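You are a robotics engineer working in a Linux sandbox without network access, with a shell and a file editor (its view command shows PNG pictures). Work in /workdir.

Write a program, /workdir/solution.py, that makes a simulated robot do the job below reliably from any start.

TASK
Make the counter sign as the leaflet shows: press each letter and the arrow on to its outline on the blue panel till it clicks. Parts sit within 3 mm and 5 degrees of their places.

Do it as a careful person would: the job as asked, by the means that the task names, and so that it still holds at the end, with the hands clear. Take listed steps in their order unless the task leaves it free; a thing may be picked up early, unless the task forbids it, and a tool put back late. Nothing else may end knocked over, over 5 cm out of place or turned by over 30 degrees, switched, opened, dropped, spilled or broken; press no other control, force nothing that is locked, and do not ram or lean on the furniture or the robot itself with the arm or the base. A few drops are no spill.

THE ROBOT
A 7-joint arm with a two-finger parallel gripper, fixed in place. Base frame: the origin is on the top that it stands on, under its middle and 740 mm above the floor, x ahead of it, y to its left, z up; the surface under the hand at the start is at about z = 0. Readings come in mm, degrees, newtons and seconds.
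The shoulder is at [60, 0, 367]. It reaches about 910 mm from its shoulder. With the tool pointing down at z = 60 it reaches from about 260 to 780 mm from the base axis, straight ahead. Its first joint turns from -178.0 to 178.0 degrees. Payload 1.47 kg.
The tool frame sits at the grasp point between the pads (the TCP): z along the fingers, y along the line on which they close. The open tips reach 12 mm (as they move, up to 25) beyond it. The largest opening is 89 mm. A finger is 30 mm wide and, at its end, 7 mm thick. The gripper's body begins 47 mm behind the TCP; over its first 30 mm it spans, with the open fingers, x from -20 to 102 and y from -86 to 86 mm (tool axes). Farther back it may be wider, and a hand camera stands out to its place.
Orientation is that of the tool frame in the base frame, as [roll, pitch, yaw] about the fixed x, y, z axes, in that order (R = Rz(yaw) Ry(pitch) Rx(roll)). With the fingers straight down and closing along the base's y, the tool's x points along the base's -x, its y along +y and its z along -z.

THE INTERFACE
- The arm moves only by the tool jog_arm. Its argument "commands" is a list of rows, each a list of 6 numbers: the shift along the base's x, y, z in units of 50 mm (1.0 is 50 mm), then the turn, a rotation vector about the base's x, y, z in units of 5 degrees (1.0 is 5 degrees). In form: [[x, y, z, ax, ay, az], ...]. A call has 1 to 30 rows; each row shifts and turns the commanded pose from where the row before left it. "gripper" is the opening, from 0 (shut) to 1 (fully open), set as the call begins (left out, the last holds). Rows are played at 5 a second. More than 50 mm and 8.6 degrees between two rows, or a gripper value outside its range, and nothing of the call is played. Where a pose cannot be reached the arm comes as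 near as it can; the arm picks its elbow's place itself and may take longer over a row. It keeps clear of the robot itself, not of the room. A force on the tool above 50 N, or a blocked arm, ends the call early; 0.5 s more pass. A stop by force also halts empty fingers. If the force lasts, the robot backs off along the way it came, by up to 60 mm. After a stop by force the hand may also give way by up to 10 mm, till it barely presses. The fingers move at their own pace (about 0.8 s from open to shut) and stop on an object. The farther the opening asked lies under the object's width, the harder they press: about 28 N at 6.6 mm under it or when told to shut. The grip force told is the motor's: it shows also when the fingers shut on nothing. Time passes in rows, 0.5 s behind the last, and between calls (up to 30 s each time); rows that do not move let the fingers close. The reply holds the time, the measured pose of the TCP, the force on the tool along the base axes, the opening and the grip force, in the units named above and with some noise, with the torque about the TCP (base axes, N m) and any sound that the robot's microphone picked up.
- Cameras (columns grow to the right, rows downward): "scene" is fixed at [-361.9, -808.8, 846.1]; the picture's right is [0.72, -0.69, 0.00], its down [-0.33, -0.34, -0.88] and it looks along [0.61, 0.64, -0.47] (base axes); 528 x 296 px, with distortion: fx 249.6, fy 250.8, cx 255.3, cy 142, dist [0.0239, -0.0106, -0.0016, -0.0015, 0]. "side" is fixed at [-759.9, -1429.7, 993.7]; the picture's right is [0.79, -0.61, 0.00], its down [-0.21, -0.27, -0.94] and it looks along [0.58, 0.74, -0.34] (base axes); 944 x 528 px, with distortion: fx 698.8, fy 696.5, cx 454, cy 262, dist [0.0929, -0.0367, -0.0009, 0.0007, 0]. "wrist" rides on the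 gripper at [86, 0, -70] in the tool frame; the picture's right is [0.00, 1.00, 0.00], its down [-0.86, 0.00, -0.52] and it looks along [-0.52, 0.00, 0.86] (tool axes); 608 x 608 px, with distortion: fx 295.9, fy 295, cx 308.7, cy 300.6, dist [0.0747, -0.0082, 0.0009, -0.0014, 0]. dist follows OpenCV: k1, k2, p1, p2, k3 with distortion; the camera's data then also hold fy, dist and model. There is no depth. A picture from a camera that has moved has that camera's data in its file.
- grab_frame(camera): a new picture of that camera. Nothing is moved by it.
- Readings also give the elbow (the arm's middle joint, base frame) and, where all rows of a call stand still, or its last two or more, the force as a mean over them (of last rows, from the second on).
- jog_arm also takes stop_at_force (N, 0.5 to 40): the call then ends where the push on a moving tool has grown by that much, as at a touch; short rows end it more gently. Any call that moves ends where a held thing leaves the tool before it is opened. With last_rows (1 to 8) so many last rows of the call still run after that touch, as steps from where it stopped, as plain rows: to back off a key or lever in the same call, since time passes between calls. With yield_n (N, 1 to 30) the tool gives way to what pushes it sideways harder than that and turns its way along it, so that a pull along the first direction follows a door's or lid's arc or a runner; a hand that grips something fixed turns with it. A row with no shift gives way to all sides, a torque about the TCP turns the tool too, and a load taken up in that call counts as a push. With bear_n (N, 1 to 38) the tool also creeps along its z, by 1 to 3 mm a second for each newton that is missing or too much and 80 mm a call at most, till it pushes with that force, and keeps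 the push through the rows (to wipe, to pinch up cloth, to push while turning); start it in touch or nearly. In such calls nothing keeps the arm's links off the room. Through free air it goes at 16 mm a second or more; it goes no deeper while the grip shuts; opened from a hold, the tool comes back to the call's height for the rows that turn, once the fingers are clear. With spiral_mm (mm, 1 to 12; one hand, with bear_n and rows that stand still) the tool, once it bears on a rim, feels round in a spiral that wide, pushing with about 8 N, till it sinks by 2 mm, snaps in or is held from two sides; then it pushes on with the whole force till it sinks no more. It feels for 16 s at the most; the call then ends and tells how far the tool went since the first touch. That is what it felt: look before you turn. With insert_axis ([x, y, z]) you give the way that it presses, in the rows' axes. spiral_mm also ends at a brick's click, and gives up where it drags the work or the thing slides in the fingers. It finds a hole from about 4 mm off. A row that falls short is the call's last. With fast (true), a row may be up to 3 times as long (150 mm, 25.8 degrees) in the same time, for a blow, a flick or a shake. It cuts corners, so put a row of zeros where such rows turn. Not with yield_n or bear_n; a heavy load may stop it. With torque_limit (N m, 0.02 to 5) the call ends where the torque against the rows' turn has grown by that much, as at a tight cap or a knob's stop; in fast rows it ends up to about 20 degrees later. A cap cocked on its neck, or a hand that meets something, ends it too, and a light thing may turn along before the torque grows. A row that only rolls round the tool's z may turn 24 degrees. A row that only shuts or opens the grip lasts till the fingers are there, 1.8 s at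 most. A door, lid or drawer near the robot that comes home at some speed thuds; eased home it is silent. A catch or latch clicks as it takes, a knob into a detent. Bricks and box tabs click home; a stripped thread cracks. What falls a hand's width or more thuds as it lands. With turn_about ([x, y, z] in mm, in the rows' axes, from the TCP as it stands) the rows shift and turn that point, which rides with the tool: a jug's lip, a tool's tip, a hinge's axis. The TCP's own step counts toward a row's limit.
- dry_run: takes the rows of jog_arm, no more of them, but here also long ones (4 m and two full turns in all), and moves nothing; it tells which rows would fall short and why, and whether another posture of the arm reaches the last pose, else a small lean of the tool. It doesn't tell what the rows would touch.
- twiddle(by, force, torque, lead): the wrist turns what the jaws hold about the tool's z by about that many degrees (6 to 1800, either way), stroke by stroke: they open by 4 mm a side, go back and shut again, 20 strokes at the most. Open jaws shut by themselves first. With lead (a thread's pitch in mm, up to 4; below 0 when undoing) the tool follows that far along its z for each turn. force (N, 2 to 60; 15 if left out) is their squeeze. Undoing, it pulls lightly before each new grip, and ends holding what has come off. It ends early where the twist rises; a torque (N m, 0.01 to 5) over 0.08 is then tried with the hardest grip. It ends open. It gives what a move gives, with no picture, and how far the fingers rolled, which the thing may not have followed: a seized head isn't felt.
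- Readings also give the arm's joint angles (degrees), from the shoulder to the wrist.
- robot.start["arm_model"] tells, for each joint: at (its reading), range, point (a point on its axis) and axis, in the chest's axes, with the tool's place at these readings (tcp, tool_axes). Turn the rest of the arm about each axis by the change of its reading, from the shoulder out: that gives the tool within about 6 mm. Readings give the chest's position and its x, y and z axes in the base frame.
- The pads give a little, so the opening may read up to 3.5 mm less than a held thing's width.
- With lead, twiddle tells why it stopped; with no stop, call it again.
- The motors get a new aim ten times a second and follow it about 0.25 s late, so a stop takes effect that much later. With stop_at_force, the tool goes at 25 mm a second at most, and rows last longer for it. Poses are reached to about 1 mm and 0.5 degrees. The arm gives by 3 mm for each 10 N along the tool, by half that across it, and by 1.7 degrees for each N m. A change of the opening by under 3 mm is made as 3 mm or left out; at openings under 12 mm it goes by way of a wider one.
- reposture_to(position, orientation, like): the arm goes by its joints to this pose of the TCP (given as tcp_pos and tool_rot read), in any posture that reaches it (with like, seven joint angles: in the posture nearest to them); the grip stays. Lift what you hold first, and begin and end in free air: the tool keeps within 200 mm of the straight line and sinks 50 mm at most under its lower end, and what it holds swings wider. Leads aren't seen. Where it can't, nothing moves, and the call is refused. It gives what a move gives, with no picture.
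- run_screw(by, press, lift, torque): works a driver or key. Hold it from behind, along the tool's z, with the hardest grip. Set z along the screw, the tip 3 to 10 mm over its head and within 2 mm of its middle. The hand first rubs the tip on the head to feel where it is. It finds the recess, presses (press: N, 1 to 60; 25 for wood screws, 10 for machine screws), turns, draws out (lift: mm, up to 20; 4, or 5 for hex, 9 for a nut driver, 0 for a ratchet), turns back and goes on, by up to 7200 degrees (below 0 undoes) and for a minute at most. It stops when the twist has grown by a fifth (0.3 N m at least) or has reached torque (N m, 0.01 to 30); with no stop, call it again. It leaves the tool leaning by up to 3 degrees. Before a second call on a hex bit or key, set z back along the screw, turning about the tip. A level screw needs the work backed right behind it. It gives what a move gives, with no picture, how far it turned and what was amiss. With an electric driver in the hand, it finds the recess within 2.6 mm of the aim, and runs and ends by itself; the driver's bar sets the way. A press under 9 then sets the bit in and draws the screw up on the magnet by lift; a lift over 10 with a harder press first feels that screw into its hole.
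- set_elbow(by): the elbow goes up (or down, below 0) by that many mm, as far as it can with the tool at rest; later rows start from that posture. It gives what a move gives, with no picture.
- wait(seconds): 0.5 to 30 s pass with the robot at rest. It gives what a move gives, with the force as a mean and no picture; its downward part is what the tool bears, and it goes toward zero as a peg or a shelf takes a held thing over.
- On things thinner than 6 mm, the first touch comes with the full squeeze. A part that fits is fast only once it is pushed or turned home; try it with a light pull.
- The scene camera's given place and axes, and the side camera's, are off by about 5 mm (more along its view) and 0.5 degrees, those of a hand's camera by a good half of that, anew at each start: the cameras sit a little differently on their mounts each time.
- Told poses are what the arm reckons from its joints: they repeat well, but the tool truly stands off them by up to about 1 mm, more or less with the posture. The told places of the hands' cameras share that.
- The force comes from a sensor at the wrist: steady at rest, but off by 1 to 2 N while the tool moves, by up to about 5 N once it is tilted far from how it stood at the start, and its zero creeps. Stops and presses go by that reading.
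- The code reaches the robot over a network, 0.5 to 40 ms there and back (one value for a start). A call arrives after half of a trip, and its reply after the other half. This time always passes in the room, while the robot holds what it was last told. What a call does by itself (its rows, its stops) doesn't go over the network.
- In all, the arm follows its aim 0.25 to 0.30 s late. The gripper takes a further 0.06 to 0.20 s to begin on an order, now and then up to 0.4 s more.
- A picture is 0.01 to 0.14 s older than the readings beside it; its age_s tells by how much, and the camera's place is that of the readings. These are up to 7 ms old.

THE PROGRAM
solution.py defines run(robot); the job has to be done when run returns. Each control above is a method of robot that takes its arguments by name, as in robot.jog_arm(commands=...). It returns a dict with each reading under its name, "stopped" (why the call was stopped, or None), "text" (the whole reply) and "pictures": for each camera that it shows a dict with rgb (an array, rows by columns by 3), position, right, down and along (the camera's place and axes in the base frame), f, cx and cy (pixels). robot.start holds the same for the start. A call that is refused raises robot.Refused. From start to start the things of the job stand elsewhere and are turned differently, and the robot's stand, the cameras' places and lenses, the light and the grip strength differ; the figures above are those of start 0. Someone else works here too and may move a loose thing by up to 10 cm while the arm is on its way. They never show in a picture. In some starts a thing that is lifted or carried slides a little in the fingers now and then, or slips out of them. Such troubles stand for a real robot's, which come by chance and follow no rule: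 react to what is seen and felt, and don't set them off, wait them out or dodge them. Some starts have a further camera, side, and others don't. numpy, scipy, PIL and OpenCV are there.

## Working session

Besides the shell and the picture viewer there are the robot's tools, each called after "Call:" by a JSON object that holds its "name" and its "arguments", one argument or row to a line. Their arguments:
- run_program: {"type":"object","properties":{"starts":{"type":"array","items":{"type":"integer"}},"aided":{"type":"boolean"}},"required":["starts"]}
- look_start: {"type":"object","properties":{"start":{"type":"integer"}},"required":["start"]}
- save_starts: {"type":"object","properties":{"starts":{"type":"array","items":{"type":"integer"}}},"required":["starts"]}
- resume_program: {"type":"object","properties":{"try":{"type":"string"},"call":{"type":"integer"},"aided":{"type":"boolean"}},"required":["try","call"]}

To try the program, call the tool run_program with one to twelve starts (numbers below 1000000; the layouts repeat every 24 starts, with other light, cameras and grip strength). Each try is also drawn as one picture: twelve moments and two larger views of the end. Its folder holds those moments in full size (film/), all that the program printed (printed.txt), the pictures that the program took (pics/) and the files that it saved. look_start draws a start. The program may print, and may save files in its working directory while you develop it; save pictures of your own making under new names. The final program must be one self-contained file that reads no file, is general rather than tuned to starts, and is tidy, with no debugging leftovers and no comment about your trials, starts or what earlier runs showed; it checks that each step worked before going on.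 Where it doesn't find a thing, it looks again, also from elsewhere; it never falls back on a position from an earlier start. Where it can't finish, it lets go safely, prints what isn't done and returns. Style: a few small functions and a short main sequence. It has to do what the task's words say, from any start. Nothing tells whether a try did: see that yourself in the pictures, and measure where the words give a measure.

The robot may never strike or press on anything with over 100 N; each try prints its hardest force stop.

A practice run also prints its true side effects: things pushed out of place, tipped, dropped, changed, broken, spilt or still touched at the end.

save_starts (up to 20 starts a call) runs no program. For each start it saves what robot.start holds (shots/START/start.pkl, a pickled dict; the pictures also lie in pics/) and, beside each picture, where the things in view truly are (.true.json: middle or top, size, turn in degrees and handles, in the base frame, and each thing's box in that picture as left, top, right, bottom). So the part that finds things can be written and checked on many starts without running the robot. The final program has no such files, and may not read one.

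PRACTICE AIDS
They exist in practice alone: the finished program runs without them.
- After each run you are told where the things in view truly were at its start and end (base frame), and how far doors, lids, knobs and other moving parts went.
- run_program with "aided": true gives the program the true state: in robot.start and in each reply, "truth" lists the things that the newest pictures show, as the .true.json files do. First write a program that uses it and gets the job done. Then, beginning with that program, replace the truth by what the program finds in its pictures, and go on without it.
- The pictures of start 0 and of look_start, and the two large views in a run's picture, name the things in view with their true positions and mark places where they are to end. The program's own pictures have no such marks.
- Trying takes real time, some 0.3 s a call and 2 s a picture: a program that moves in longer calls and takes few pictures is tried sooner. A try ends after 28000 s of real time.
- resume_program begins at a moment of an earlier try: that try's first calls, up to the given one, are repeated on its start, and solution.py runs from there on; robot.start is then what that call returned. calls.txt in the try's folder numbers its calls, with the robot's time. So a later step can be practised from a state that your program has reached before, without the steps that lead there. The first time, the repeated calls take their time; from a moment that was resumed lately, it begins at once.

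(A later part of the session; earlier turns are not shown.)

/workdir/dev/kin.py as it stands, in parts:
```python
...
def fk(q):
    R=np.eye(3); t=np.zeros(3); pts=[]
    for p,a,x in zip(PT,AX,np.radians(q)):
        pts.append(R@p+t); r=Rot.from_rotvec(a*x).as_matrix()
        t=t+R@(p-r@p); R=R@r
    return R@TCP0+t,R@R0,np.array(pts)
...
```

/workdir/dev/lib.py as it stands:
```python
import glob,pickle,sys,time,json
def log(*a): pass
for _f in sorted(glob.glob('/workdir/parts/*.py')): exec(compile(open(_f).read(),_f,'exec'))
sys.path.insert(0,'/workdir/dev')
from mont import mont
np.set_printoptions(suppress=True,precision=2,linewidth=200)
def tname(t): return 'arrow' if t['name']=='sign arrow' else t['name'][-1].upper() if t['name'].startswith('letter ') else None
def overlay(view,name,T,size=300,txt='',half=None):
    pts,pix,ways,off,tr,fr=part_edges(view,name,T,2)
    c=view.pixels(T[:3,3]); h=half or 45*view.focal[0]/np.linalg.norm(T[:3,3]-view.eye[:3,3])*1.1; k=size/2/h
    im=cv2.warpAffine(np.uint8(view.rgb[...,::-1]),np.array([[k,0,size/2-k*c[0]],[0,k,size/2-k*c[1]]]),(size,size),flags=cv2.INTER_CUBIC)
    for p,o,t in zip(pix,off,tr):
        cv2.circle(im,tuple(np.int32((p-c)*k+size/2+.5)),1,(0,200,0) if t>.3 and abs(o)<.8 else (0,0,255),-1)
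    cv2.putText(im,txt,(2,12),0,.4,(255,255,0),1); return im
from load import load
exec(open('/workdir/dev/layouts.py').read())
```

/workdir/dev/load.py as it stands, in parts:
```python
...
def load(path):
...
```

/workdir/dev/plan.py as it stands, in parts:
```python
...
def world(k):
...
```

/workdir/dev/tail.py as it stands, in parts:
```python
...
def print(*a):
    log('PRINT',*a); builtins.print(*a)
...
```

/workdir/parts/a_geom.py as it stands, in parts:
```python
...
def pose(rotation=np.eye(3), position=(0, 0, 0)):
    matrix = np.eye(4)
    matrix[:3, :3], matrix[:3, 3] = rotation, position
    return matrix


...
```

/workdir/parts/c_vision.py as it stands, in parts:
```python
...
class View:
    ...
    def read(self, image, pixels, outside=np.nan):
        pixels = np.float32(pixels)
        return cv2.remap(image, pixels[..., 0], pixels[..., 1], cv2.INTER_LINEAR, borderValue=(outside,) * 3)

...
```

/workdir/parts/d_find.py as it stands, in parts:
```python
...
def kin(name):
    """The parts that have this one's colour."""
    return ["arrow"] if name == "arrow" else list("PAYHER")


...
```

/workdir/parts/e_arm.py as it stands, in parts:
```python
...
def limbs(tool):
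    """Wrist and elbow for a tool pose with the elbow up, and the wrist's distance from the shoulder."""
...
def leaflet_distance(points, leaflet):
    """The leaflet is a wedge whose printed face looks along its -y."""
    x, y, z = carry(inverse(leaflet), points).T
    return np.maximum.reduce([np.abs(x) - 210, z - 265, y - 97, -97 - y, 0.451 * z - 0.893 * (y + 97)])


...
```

```bash
cd /workdir && cat > dev/joints.py <<'E'
exec(open('/workdir/dev/plan.py').read().split("if __name__")[0])
import re
Rot=Rotation
exec(open('/workdir/dev/kin.py').read())
def calls(d):
    out=[]
    for l in open(f'/workdir/runs/{d}/log.txt'):
        m=re.match(r"  \[(\d+)\] (\w+) (\{.*?\}) t=(\S+) p=(\[.*?\]) r=(\[.*?\]).* q=(\[.*?\])(.*)",l)
        if m: out.append(dict(n=int(m[1]),kind=m[2],opt=eval(m[3]),t=float(m[4]),T=pose(Rot.from_euler('xyz',eval(m[6]),degrees=True).as_matrix(),eval(m[5])),q=np.array(eval(m[7]),float),txt=m[8]))
    return out
E
cat > /tmp/p.py <<'E'
exec(open('/workdir/dev/joints.py').read())
for d in ['010_start24','010_start25']+[f'011_start{s}' for s in range(49,55)]+['012_start55','012_start57']:
    b=world(int(d.split('start')[1])%24); R=[]
    for c in calls(d)[6:]:
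        p,_,pts=fk(c['q']); w,e,_=limbs(c['T'])
        fore=np.linspace(pts[3],pts[5],10); mod=np.linspace(e,w,10)
        R.append((c['n'],np.linalg.norm(pts[3]-e),leaflet_distance(fore,b.leaflet).min(),leaflet_distance(mod,b.leaflet).min(),abs(c['q'][2]),pts[3][2]))
    R=np.array(R); i=R[:,2].argmin()
    print(d,'elbow dev 50/90/max',np.percentile(R[:,1],[50,90,100]).round(),'min forearm',R[i,2].round(),'model there',R[i,3].round(),'call',int(R[i,0]),'max q3',R[:,4].max(),'lowest elbow',R[:,5].min().round())
st=pickle.load(open('/workdir/shots/0/start.pkl','rb')); print(st['arm_model'])
E
python3 /tmp/p.py
```

```text
010_start24 elbow dev 50/90/max [ 18.  58. 108.] min forearm 238.0 model there 250.0 call 91 max q3 64.0 lowest elbow 503.0
010_start25 elbow dev 50/90/max [27. 55. 86.] min forearm 182.0 model there 203.0 call 211 max q3 50.0 lowest elbow 399.0
011_start49 elbow dev 50/90/max [22. 63. 94.] min forearm 189.0 model there 202.0 call 186 max q3 50.0 lowest elbow 403.0
011_start50 elbow dev 50/90/max [25. 60. 86.] min forearm 142.0 model there 146.0 call 217 max q3 60.0 lowest elbow 342.0
011_start51 elbow dev 50/90/max [30. 57. 72.] min forearm 142.0 model there 132.0 call 92 max q3 28.0 lowest elbow 397.0
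011_start52 elbow dev 50/90/max [ 28.  62. 203.] min forearm 180.0 model there 194.0 call 219 max q3 83.0 lowest elbow 371.0
011_start53 elbow dev 50/90/max [22. 38. 95.] min forearm 197.0 model there 187.0 call 195 max q3 33.0 lowest elbow 408.0
011_start54 elbow dev 50/90/max [ 25.  63. 148.] min forearm 224.0 model there 244.0 call 93 max q3 84.0 lowest elbow 517.0
012_start55 elbow dev 50/90/max [ 59. 117. 461.] min forearm 80.0 model there 114.0 call 614 max q3 174.0 lowest elbow 276.0
012_start57 elbow dev 50/90/max [ 42. 155. 339.] min forearm 133.0 model there 148.0 call 292 max q3 85.0 lowest elbow 274.0
{'at': [-63.3, -9.04, 3.76, 128.47, 0.59, 60.57, 119.99], 'range': [[-175.0, 175.0], [-116.0, 118.0], [-175.0, 175.0], [-3.0, 181.0], [-175.0, 175.0], [-95.0, 178.0], [-175.0, 175.0]], 'point': [[60.0, 0.0, 0.0], [60.0, 0.0, 0.0], [39.3, 41.1, 289.4], [65.6, -3.6, 297.6], [235.0, -294.2, 196.7], [235.0, -294.2, 196.7], [273.0, -359.9, 99.7]], 'axis': [[0.0, 0.0, 1.0], [0.8934, 0.4493, 0.0], [-0.0706, 0.1404, 0.9876], [0.8624, 0.5061, -0.0103], [0.4364, -0.7536, -0.4916], [0.865, 0.5018, -0.0013], [-0.0012, -0.0004, -1.0]], 'slides': [False, False, False, False, False, False, False], 'tcp': [272.8, -360.0, -50.1], 'tool_axes': [[-1.0, -0.0021, 0.0012], [-0.0021, 1.0, -0.0004], [-0.0012, -0.0004, -1.0]]}
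```

```bash
cd /workdir; wc -l parts/*.py; cat parts/a_geom.py parts/b_shapes.py
```

```text
   83 parts/a_geom.py
  111 parts/b_shapes.py
  192 parts/c_vision.py
  148 parts/d_find.py
  233 parts/e_arm.py
  124 parts/f_plan.py
  406 parts/g_job.py
 1297 total
"""Assemble the PAY HERE counter sign: find each part, set it on its studs and press it home."""
import re
from dataclasses import dataclass
from functools import lru_cache
from itertools import product

import cv2
import numpy as np
from scipy import ndimage
from scipy.optimize import least_squares
from scipy.spatial.transform import Rotation

# ---------------------------------------------------------------- poses (4 x 4; mm and degrees)


def pose(rotation=np.eye(3), position=(0, 0, 0)):
    matrix = np.eye(4)
    matrix[:3, :3], matrix[:3, 3] = rotation, position
    return matrix


def shift(x=0.0, y=0.0, z=0.0):
    return pose(position=(x, y, z))


def spin(x=0.0, y=0.0, z=0.0):
    return pose(Rotation.from_rotvec([x, y, z], degrees=True).as_matrix())


def twist(six):
    return shift(*six[:3]) @ spin(*six[3:])


def untwist(matrix):
    return np.r_[matrix[:3, 3], Rotation.from_matrix(matrix[:3, :3]).as_rotvec(degrees=True)]


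def inverse(matrix):
    return pose(matrix[:3, :3].T, -matrix[:3, :3].T @ matrix[:3, 3])


def carry(matrix, points):
    return np.asarray(points) @ matrix[:3, :3].T + matrix[:3, 3]


def gap(first, second):
    """Distance and angle between two poses."""
    six = untwist(inverse(first) @ second)
    return np.linalg.norm(six[:3]), np.linalg.norm(six[3:])


def close(first, second, distance, angle):
    return bool(np.all(np.less(gap(first, second), (distance, angle))))


def heading(matrix):
    return np.degrees(np.arctan2(matrix[1, 0] - matrix[0, 1], matrix[0, 0] + matrix[1, 1]))


def tilt(matrix):
    return np.degrees(np.arccos(np.clip(matrix[2, 2], -1, 1)))


def slant(matrix):
    """The tilt of a flat thing, whichever side is up."""
    return min(tilt(matrix), 180 - tilt(matrix))


def levelled(matrix, z):
    return shift(*matrix[:2, 3], z) @ spin(z=heading(matrix))


def wrap(degrees):
    return (degrees + 180) % 360 - 180


def unit(vectors):
    return vectors / (np.linalg.norm(vectors, axis=-1, keepdims=True) + 1e-12)


def grid(*axes):
    return np.stack(np.meshgrid(*axes, indexing="ij"), -1).reshape(-1, len(axes)).astype(float)


# ---------------------------------------------------------------- the kit


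def arc(x, y, radius, first, last, count):
    angles = np.radians(np.linspace(first, last, count))
    return list(zip(x + radius * np.cos(angles), y + radius * np.sin(angles)))


# Rims run counter-clockwise and holes clockwise, about the middle of each part.
SHAPES = {
    "P": [[(-21, -26), (-9, -26), (-9, -8), *arc(4, 9, 17, -90, 90, 11), (-21, 26)],
          [(-9, 3.5), (-9, 14.5), *arc(4, 9, 5.5, 90, -90, 6)]],
    "A": [[(-24, -26), (-11, -26), (-7.8, -16), (7.8, -16), (11, -26), (24, -26), (7, 26), (-7, 26)],
          [(-4.7, -6), (0, 9.5), (4.7, -6)]],
    "Y": [[(-6.2, -26), (6.2, -26), (6.2, -4), (23, 26), (8.5, 26), (0, 9), (-8.5, 26), (-23, 26), (-6.2, -4)]],
    "arrow": [[(-23.5, -8), (-0.5, -8), (-0.5, -23), (23.5, 0), (-0.5, 23), (-0.5, 8), (-23.5, 8)]],
    "H": [[(-21, -26), (-9, -26), (-9, -5.5), (9, -5.5), (9, -26), (21, -26), (21, 26), (9, 26), (9, 5.5),
           (-9, 5.5), (-9, 26), (-21, 26)]],
    "E": [[(-19, -26), (19, -26), (19, -14), (-7, -14), (-7, -5.5), (15, -5.5), (15, 5.5), (-7, 5.5), (-7, 14),
           (19, 14), (19, 26), (-19, 26)]],
    "R": [[(-22, -26), (-10, -26), (-10, -8), (-2, -8), (8, -26), (22, -26), *arc(3, 9, 17, -61, 90, 10), (-22, 26)],
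          [(-10, 3.5), (-10, 14.5), *arc(3, 9, 5.5, 90, -90, 6)]],
}
# The leaflet's steps in their order: part, and its place on the panel.
STEPS = [("P", -96, 40), ("A", -32, 40), ("Y", 32, 40), ("arrow", 96.5, 40),
         ("H", -96, -40), ("E", -32, -40), ("R", 33, -40), ("E", 96, -40)]
# The point of each part's face that lies midway between its two studs.
PRESS_POINTS = {"P": (-15, 0), "A": (0, -15), "Y": (0, -9), "arrow": (-3, 0), "H": (0, 0), "E": (-1, 10), "R": (-2, 0)}
# The half turn that brings a part's back up and leaves its shape as it was, where there is one.
SYMMETRY = {"A": spin(y=180), "Y": spin(y=180), "H": spin(y=180), "E": spin(180), "arrow": spin(180)}
HALF = 8.0                  # half of a part's thickness
PANEL_TOP, STUD, BOARD_TOP = 12.0, 6.0, 9.0
PANEL_HALF = np.array([145.0, 95.0])
BORDER = [(-139.7, -89.7), (139.7, -89.7), (139.7, 89.7), (-139.7, 89.7)]
OUTLINE_INSET = 0.85
PRINT_SCALE = np.array([286 / 290, 186 / 190, 1])       # the print stops short of the panel's rim


def along_loops(loops, spacing, margin):
    """Points along polygon sides, clear of the corners, and their outward normals."""
    points, normals = [], []
    for loop in map(np.array, loops):
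        for first, second in zip(loop, np.roll(loop, -1, 0)):
            length = np.linalg.norm(second - first)
            count = max(1, int((length - 2 * margin) / spacing + 1))
            for part in (np.linspace(margin, length - margin, count) / length if count > 1 else [0.5]):
                points.append([*(first + part * (second - first)), 0])
                normals.append([(second - first)[1] / length, (first - second)[0] / length, 0])
    return np.array(points), np.array(normals)


@lru_cache(None)
def depth_map(name):
    """Signed distance into a part's face, at 4 cells a millimetre."""
    face = np.zeros((641, 641), np.uint8)
    cv2.fillPoly(face, [np.int32(np.array(loop) * 64 + 5120) for loop in SHAPES[name]], 1, shift=4)
    return (ndimage.distance_transform_edt(face) - ndimage.distance_transform_edt(1 - face)) / 4


def depth_in(name, points):
    cells = np.clip(np.rint(points[..., :2] * 4).astype(int) + 320, 0, 640)
    return depth_map(name)[cells[..., 1], cells[..., 0]]


def corners(name):
    return np.array([(x, y, z) for x, y in SHAPES[name][0] for z in (-HALF, HALF)])


@lru_cache(None)
def prism_edges(name):
    """Points on a part's top, bottom and upright edges: place, direction and the normals of both sides."""
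    points, normals = along_loops(SHAPES[name], 1.5, 1.2)
    tangents = np.cross([0, 0, 1], normals)
    rows = [np.c_[points + (0, 0, z), tangents, normals, normals] for z in (HALF, -HALF)]
    for loop in SHAPES[name]:
        sides = along_loops([loop], 1e3, 0)[1]
        for corner, before, after in zip(loop, np.roll(sides, 1, 0), sides):
            rows.append([[*corner, z, 0, 0, 1, *before, *after] for z in np.linspace(-6, 6, 7)])
    return np.split(np.vstack(rows), 4, axis=1)


def seen_edges(name, eye):
    """The edges of a part that an eye sees: place, direction, outward normal, and which lie against the background."""
    points, tangents, before, after = prism_edges(name)
    side = (1, 1, np.sign(eye[2]))
    rays, normals = eye * side - points, unit(before + after)
    contour = (np.sum(rays * before, 1) > 0) != (np.sum(rays * after, 1) > 0)
    heights = np.linspace(-HALF, HALF, 17) - points[:, 2:]
    path = (points + 0.9 * normals)[:, None] + heights[..., None] * (rays / rays[:, 2:])[:, None]
    inside = depth_in(name, path) > 0
    keep = ~(inside & (heights > 0)).any(1) & (contour | (tangents[:, 2] == 0))
    return points[keep] * side, tangents[keep], normals[keep], ~inside.any(1)[keep]


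@lru_cache(None)
def printed_lines(step):
    """Points and normals of the outline printed for a step, or of the panel's border for None."""
    if step is None:
        points, normals = along_loops([BORDER], 2.5, 8)
    else:
        name, x, y = STEPS[step]
        points, normals = along_loops(SHAPES[name], 2.5, 2.5)
        points = points - OUTLINE_INSET * normals + (x, y, 0)
    return points * PRINT_SCALE, normals


def seat(step):
    """Where a step's part sits, in the frame of the panel's face."""
    return shift(*STEPS[step][1:], HALF)
```

```bash
cd /workdir; cat parts/c_vision.py parts/d_find.py
```

```text
# ---------------------------------------------------------------- seeing


class View:
    """A picture with its camera; `mount` corrects the camera's told place."""

    def __init__(self, picture, mount=np.eye(4)):
        axes = np.array([picture["right"], picture["down"], picture["along"]]).T
        self.told = pose(Rotation.from_matrix(axes).as_matrix(), picture["position"])
        self.eye = self.told @ mount
        self.focal = np.array([picture["f"], picture.get("fy", picture["f"])])
        self.centre = np.array([picture["cx"], picture["cy"]])
        self.dist = picture.get("dist", np.zeros(5))
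        self.rgb = cv2.GaussianBlur(np.float32(picture["rgb"]), (0, 0), 0.7)
        red, green, blue = cv2.split(self.rgb)
        low, high = self.rgb.min(2), self.rgb.max(2)
        self.white = low - 0.7 * (high - low)
        self.yellow = np.minimum(red, green) - 1.3 * blue
        self.ink = (2 * red + green) / 3
        self.blue = np.clip((blue - green) / (0.4 * green + 5), 0, 1)
        self.table = np.float32((green > 1.15 * red) & (green > blue) & (green > 35))
        self.level = np.median(green[self.table > 0] if self.table.mean() > 0.03 else green[:len(green) // 2])
        self.hand = np.float32((high < 0.5 * self.level) & (high - low < 0.18 * self.level))
        self.hand[int(self.centre[1] + 0.78 * self.focal[1]):] = 1
        pale = cv2.morphologyEx(np.float32(low > 0.65 * high), cv2.MORPH_OPEN, np.ones((11, 11)))
        self.covered = np.maximum(self.hand, pale)

    def channel(self, name):
        return self.yellow if name == "arrow" else self.white

    def pixels(self, points):
        local = carry(inverse(self.eye), points)
        x, y = np.moveaxis(np.clip(local[..., :2] / np.maximum(local[..., 2:], 1e-3), -1.6, 1.6), -1, 0)
        k1, k2, p1, p2, k3 = self.dist
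        r2 = x * x + y * y
        gain = 1 + r2 * (k1 + r2 * (k2 + r2 * k3))
        bent = np.stack([x * gain + 2 * p1 * x * y + p2 * (r2 + 2 * x * x),
                         y * gain + 2 * p2 * x * y + p1 * (r2 + 2 * y * y)], -1)
        return bent * self.focal + self.centre

    def read(self, image, pixels, outside=np.nan):
        pixels = np.float32(pixels)
        return cv2.remap(image, pixels[..., 0], pixels[..., 1], cv2.INTER_LINEAR, borderValue=(outside,) * 3)

    def flatten(self, image, plane, half, cell):
        """The image as it lies on a plane's square of 2 * half; rows run along its y and columns along its x."""
        y, x = np.mgrid[-half:half + 0.1:cell, -half:half + 0.1:cell]
        return self.read(image, self.pixels(carry(plane, np.stack([x, y, 0 * x], -1))))

    def across(self, place, points, tangents, normals):
        """Pixels of a thing's edge points, and the outward direction across each edge."""
        pixels = self.pixels(carry(place, points))
        ways = unit(self.pixels(carry(place, points + 0.1 * tangents)) - pixels)[:, ::-1] * (1, -1)
        outward = self.pixels(carry(place, points + 0.1 * normals)) - pixels
        return pixels, ways * np.sign(np.sum(ways * outward, 1, keepdims=True))

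    def profiles(self, image, pixels, ways, reach):
        """The image across each edge, two samples a pixel."""
        offsets = np.arange(-2 * reach, 2 * reach + 1) / 2
        return self.read(image, pixels[:, None] + offsets[:, None] * ways[:, None])


def peaks(responses, floor):
    """Offset in pixels of each row's best peak, near ones preferred, and how far to trust it."""
    responses = np.nan_to_num(responses)
    left, middle, right = responses[:, :-2], responses[:, 1:-1], responses[:, 2:]
    offsets = (np.arange(middle.shape[1]) - middle.shape[1] // 2) / 2
    merit = np.sqrt(np.abs(middle)) * ((middle > left) & (middle >= right) & (middle > 0))
    best = (merit / (1 + (offsets / offsets[-1]) ** 2)).argmax(1)
    left, middle, right, merit = (array[np.arange(len(best)), best] for array in (left, middle, right, merit))
    fine = np.clip(0.25 * (left - right) / np.minimum(left - 2 * middle + right, -1e-6), -0.5, 0.5)
    return offsets[best] + fine, np.clip(merit ** 2 / floor - 0.5, 0, 1)


def part_edges(view, name, place, reach):
    """Where the picture shows a part's edges: points, pixels, directions, offsets, trust and outward sign."""
    points, tangents, normals, free = seen_edges(name, carry(inverse(place), view.eye[:3, 3]))
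    pixels, ways = view.across(place, points, tangents, normals)
    colour = view.profiles(view.channel(name), pixels, ways, reach + 1)
    light = view.profiles(view.ink, pixels, ways, reach + 1)
    fall, crease = colour[:, :-2] - colour[:, 2:], light[:, :-2] - light[:, 2:]
    offsets, trust = peaks(np.where(free[:, None], fall, np.maximum(crease, -0.5 * crease)), np.where(free, 6, 4))
    shown = view.read(view.hand, (pixels - 3 * ways)[None])[0] < 0.5
    return [array[shown] for array in (points, pixels, ways, offsets, trust, free * 1.0)]


def panel_lines(view, done, place, reach):
    """Like part_edges, for the panel's border, its open outlines and the parts of the first `done` steps."""
    points, normals = map(np.vstack, zip(*map(printed_lines, [None, *range(done, len(STEPS))])))
    pixels, ways = view.across(place, points, np.cross([0, 0, 1], normals), normals)
    ink = view.profiles(view.ink, pixels, ways, reach + 4)
    left, middle, right = ink[:, :-14], ink[:, 7:-7], ink[:, 14:]
    ridge = np.where(middle > np.maximum(left, right) - 3, middle - (left + right) / 2, 0)
    offsets, trust = peaks(ridge, 10)
    shown = view.profiles(view.covered, pixels, ways, 4).max(1) < 0.5
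    found = [[array[shown] for array in (points, pixels, ways, offsets, trust, 0 * trust)]]
    for step in range(done):
        points, *rest = part_edges(view, STEPS[step][0], place @ seat(step), reach)
        found.append([array[::3] for array in (carry(seat(step), points), *rest)])
    return [np.concatenate(arrays) for arrays in zip(*found)]


def align(view, measure, place, slack, reaches):
    """Draw a pose on to measured edges, within `slack` (mm, degrees) of where it begins; also gives the match."""
    first, swell = place, 0.0
    stiffness = np.diag(1 / np.r_[slack, 0.3] ** 2)
    nudges = [twist(0.01 * row) for row in np.eye(6)]
    for reach in reaches:
        points, pixels, ways, offsets, trust, outward = measure(place, reach)
        if trust.sum() < 20:
            return place, 0.0
        slopes = [np.sum((view.pixels(carry(place @ nudge, points)) - pixels) * ways, 1) / 0.01 for nudge in nudges]
        slopes, moved = np.column_stack([*slopes, outward]), np.r_[untwist(inverse(first) @ place), swell]
        offsets, step = offsets - swell * outward, np.zeros(7)
        for spread in (0.6 * reach, 0.3 * reach, 0.2 * reach):
            weights = trust / (1 + ((offsets - slopes @ step) / spread) ** 2) ** 2 / reach ** 2
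            step = np.linalg.solve((slopes.T * weights) @ slopes + stiffness,
                                   (slopes.T * weights) @ offsets - stiffness @ moved)
        place, swell = place @ twist(step[:6]), swell + step[6]
    hits = trust * np.exp(-((offsets - slopes @ step) / 0.8) ** 2)
    return place, hits.sum() / max(len(hits), 130)


def fit_part(view, name, guess, tilt_slack):
    scale = view.focal[0] / np.linalg.norm(guess[:3, 3] - view.eye[:3, 3])
    wide = max(3, round(3 * scale))
    slack, reaches = (8, 8, 5, tilt_slack, tilt_slack, 15), [wide, wide, max(3, wide // 2), 3, 2, 2, 2]
    return align(view, lambda place, reach: part_edges(view, name, place, reach), guess, slack, reaches)


def fit_panel(view, done, guess, slack=(10, 10, 3, 0.4, 0.4, 5)):
    return align(view, lambda place, reach: panel_lines(view, done, place, reach), guess, slack, [9, 9, 6, 4, 3, 2, 2])


def sketch(name, rotation):
    """A part as seen along z from above, at 1 mm a pixel: its face 1, its sides a half."""
    canvas = np.zeros((160, 160), np.uint8)
    faces, near = [], np.copysign(HALF, rotation[2, 2])
    for loop in SHAPES[name]:
        top, foot = (np.int32((np.c_[loop, np.full(len(loop), z)] @ rotation[:2].T) * 32 + 1272) for z in (near, -near))
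        for side in np.stack([top, np.roll(top, 1, 0), np.roll(foot, 1, 0), foot], 1):
            cv2.fillConvexPoly(canvas, side, 128, shift=4)
        faces.append(top)
    cv2.fillPoly(canvas, faces, 255, shift=4)
    return cv2.resize(canvas, (80, 80), interpolation=cv2.INTER_AREA).astype(np.float32) / 255


def match_part(view, name, point, rotations, radius=18, keep=3):
    """The best poses of a part within `radius` of a point, out of these rotations: (pose, match), best first."""
    back = unit(view.eye[:3, 3] - point)
    across = unit(np.cross(view.eye[:3, 1], -back))
    screen = pose(np.column_stack([across, np.cross(back, across), back]), point)
    patch = cv2.GaussianBlur(view.flatten(view.channel(name), screen, radius + 39.5, 1), (0, 0), 1.0)
    slope = np.nan_to_num(np.gradient(patch))
    slope /= np.hypot(*slope) + 4
    rims = -np.float32(np.gradient(slope[0], axis=0) + np.gradient(slope[1], axis=1))
    found = []
    for rotation in rotations:
        drawn = sketch(name, screen[:3, :3].T @ rotation)
        _, best, _, (x, y) = cv2.minMaxLoc(cv2.matchTemplate(rims, drawn, cv2.TM_CCORR))
        found.append((best / np.hypot(*np.gradient(drawn)).sum(), rotation, x - radius, y - radius))
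    found.sort(key=lambda entry: -entry[0])
    fits = []
    for _, rotation, x, y in found[:keep]:
        ray = carry(screen, [x, y, 0]) - view.eye[:3, 3]
        guess = pose(rotation, view.eye[:3, 3] + ray * (point[2] - view.eye[2, 3]) / ray[2])
        fits.append(fit_part(view, name, guess, 12 if slant(guess) > 5 else 1))
    return sorted(fits, key=lambda fit: -fit[1])


def read_face(view, name, place):
    """Of the flat side that a part turns to the camera: how blue it is, its sockets, and whether it is the back."""
    side = np.copysign(HALF, carry(inverse(place), view.eye[:3, 3])[2])
    ink, blue = (view.flatten(image, place @ shift(z=side), 30, 0.5) for image in (view.ink, view.blue))
    inside = (depth_in(name, np.mgrid[-30:30.1:0.5, -30:30.1:0.5].T) > 4) & np.isfinite(ink)
    ink = np.nan_to_num(ink)
    filled = cv2.morphologyEx(ink, cv2.MORPH_CLOSE, cv2.getStructuringElement(cv2.MORPH_ELLIPSE, (15, 15)))
    pits = (1 - ink / (filled + 1)) * inside
    sockets = np.sum((pits > 0.25) & (pits == ndimage.maximum_filter(pits, 31)))
    return blue[inside].mean() if inside.any() else 1, sockets, side < 0


def tipped(tilts, ways, yaws):
    """Rotations at these tilts, with so many directions of tilt and so many turns of the part."""
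    return [(spin(z=360 * way / ways) @ spin(angle) @ spin(z=360 * yaw / yaws))[:3, :3]
            for angle, way, yaw in product(tilts, range(ways), range(yaws))]


LYING, LEANING = tipped([0], 1, 45), tipped([19], 6, 36)
OVERTURNED = tipped([180], 1, 45) + tipped([161], 6, 36)
STEEP = tipped([42, 138], 12, 30) + tipped([65, 90, 115], 24, 30)

# ---------------------------------------------------------------- finding

CHART, CHART_HALF, CELL = shift(300), 800, 4.0      # a map of all that the arm can reach
CHART_POINTS = carry(CHART, np.mgrid[0:1, -800:801:CELL, -800:801:CELL][::-1, 0].transpose(1, 2, 0))
LEAFLET_FACE = carry(shift(y=-97) @ spin(63), grid(np.linspace(-195, 195, 27), np.linspace(15, 280, 18), [0]))
SURE, LIKELY = 0.72, 0.58                           # shares of a thing's edges that the picture bears out


@dataclass(eq=False)
class Part:
    name: str
    place: np.ndarray
    match: float
    near: bool = False      # seen from close by


def chart(view, image, z):
    return view.flatten(np.where(view.hand > 0, np.nan, image), CHART @ shift(z=z), CHART_HALF, CELL)


def box_means(image, yaw, *boxes):
    """At each cell of a chart, the weighted sum of its means over turned boxes (left, right, front, back, weight)."""
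    x, y, _ = carry(spin(z=-yaw), np.mgrid[0:1, -260:261:CELL, -260:261:CELL][::-1, 0].T).T
    kernel = np.zeros(x.shape, np.float32)
    for left, right, front, back, weight in boxes:
        inside = (x > left) & (x < right) & (y > front) & (y < back)
        kernel[inside] += weight / inside.sum()
    return cv2.filter2D(np.float32(image), -1, kernel, borderType=cv2.BORDER_CONSTANT)


def best_place(scores, yaw, z):
    _, best, _, (column, row) = cv2.minMaxLoc(scores)
    return shift(*CHART_POINTS[row, column, :2], z) @ spin(z=yaw), best


def search_panel(view, done):
    """The panel's face anywhere in a picture, and its match."""
    blue, (x, y) = np.nan_to_num(chart(view, view.blue, PANEL_TOP), nan=0.3), PANEL_HALF
    boxes = (-x, x, -y, y, 1), (-x - 16, x + 16, -y - 16, y + 16, -1)
    found = [best_place(box_means(blue, yaw, *boxes), yaw, PANEL_TOP) for yaw in range(0, 180, 4)]
    found.sort(key=lambda entry: -entry[1])
    fits = [fit_panel(view, done, place @ spin(z=half)) for place, _ in found[:3] for half in (0, 180)]
    return max(fits, key=lambda fit: fit[1])


def printed_face(views, leaflet):
    """How much the pictures show a printed page where this leaflet's face would be, up to 1."""
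    facing = [view for view in views if carry(inverse(leaflet), view.eye[:3, 3]) @ (0, -0.89, 0.45) > 150]
    pixels = [view.pixels(carry(leaflet, LEAFLET_FACE))[None] for view in facing]
    seen = np.vstack([np.zeros((1, 3))] + [view.read(cv2.merge([view.blue, view.table, view.hand]), at)[0]
                                           for view, at in zip(facing, pixels)])
    blue, table, _ = seen[seen[:, 2] == 0].mean(0)
    return min(blue / 0.12, 1) - 3 * table


def bare_table(views):
    return np.nan_to_num([chart(view, view.table, 0) for view in views]).max(0)


def search_leaflet(views, panel):
    """The leaflet near the panel, and its score: its footprint is paper from all sides, with bare table before it."""
    bare = bare_table(views)
    paper = np.array([chart(view, np.clip(2.5 * view.white / view.level - 1.7, 0, 1), 0) for view in views])
    paper = (1 - bare) * np.nansum(paper, 0) / np.maximum(np.isfinite(paper).sum(0), 1)
    to_panel, found = panel[:3, 3] - CHART_POINTS, []
    for yaw in range(0, 360, 3):
        scores = box_means(paper, yaw, (-210, 210, -97, 97, 1.5)) + box_means(
            bare, yaw, (-210, 210, -117, -97, 0.6), (-230, -210, -97, -57, 0.2), (210, 230, -97, -57, 0.2),
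            (-210, 210, -97, -57, -1), (-210, 210, -97, 97, -1))
        near = (to_panel @ spin(z=yaw)[:3, 1] < -140) & (np.linalg.norm(to_panel, axis=2) < 500)
        place, score = best_place(scores * near, yaw, 0)
        found.append((place, score + printed_face(views, place)))
    return max(found, key=lambda entry: entry[1])


def in_sight(view, points, leaflet):
    """Which points the picture shows, hidden neither by the hand nor by the leaflet."""
    paths = np.linspace(points, view.eye[:3, 3], 40).reshape(-1, 3)
    clear = leaflet_distance(paths, leaflet).reshape(40, -1).min(0) > 8
    return clear & (view.read(view.hand, view.pixels(points)[None])[0] < 0.5)


def kin(name):
    """The parts that have this one's colour."""
    return ["arrow"] if name == "arrow" else list("PAYHER")


def spots(view, panel, leaflet):
    """Small white or yellow things on the table: where each is, and the parts that it could be."""
    on_table = ndimage.gaussian_filter(np.nan_to_num(chart(view, view.table, 0)), 70 / CELL) > 0.08
    on_table |= np.linalg.norm(CHART_POINTS - panel[:3, 3], axis=2) < 350
    found = []
    for image, share, names in ((view.white, 1.05, kin("P")), (view.yellow, 0.45, kin("arrow"))):
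        mask = np.nan_to_num(chart(view, np.float32(image > share * view.level), BOARD_TOP + HALF + 4))
        heaps = ndimage.gaussian_filter(mask, 13 / CELL) - ndimage.gaussian_filter(mask, 30 / CELL)
        tops = (heaps > 0.13) & (heaps == ndimage.maximum_filter(heaps, 13)) & on_table
        points = CHART_POINTS[tops] + (0, 0, BOARD_TOP + HALF)
        found += [(point, names) for point in points if in_sight(view, point[None], leaflet)[0]]
    return found


def merit(part):
    """A shape that explains more edges wins, as an R over the P in it; a tilt has to earn its keep."""
    doubt = np.interp(slant(part.place), [4, 6, 30, 40], [0, 0.04, 0.04, 0.1])
    return (part.match - 0.45 - doubt) * len(prism_edges(part.name)[0]) ** 0.8


def solid_part(view, name, place, match):
    """The part that a fit stands for: printed outlines are none, and a side with sockets is the back."""
    blue, sockets, back = read_face(view, name, place)
    if sockets == (0 if back else 2) and name in SYMMETRY:
        place = place @ SYMMETRY[name]
    return Part(name, place, match if blue < 0.3 else 0)


def name_part(view, point, names, known=(), wanted=None):
    """The part that fits best at a point: turned as a known one was, lying or leaning, or the wanted one any way."""
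    as_before = [part.place[:3, :3] for part in known]
    as_before += [max(LYING + OVERTURNED[:45], key=lambda flat: np.sum(flat * turn)) for turn in as_before]
    fits = []
    for rotations in filter(None, (as_before, LYING, LEANING)):
        fits += [solid_part(view, name, *fit) for name in names for fit in match_part(view, name, point, rotations)]
        best = max(fits, key=merit)
        if best.match > SURE:
            names = [best.name]
        if best.match > 0.85:
            break
    for rotations in (OVERTURNED, STEEP):
        if wanted and max(fits, key=merit).match < SURE:
            fits += [solid_part(view, wanted, *fit) for fit in match_part(view, wanted, point, rotations, keep=8)]
    return max(fits, key=merit)


def solve_mount(sights):
    """The camera's offset on its mount that makes these (view, panel) pairs agree; the panel; the worst miss."""
    first = levelled(sights[0][1], PANEL_TOP)

    def panel(unknown):
        return first @ shift(*unknown[6:8]) @ spin(z=unknown[8])

    def misses(unknown):
        seen = [view.told @ twist(unknown[:6]) @ inverse(view.eye) @ place for view, place in sights]
        return np.hstack([unknown[:6] / (4, 4, 4, 0.3, 0.3, 0.3),
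                          *(untwist(inverse(panel(unknown)) @ place) / (0.4, 0.4, 0.4, 0.1, 0.1, 0.1) for place in seen)])

    result = least_squares(misses, np.zeros(9))
    return twist(result.x[:6]), panel(result.x), np.abs(result.fun).max()
```

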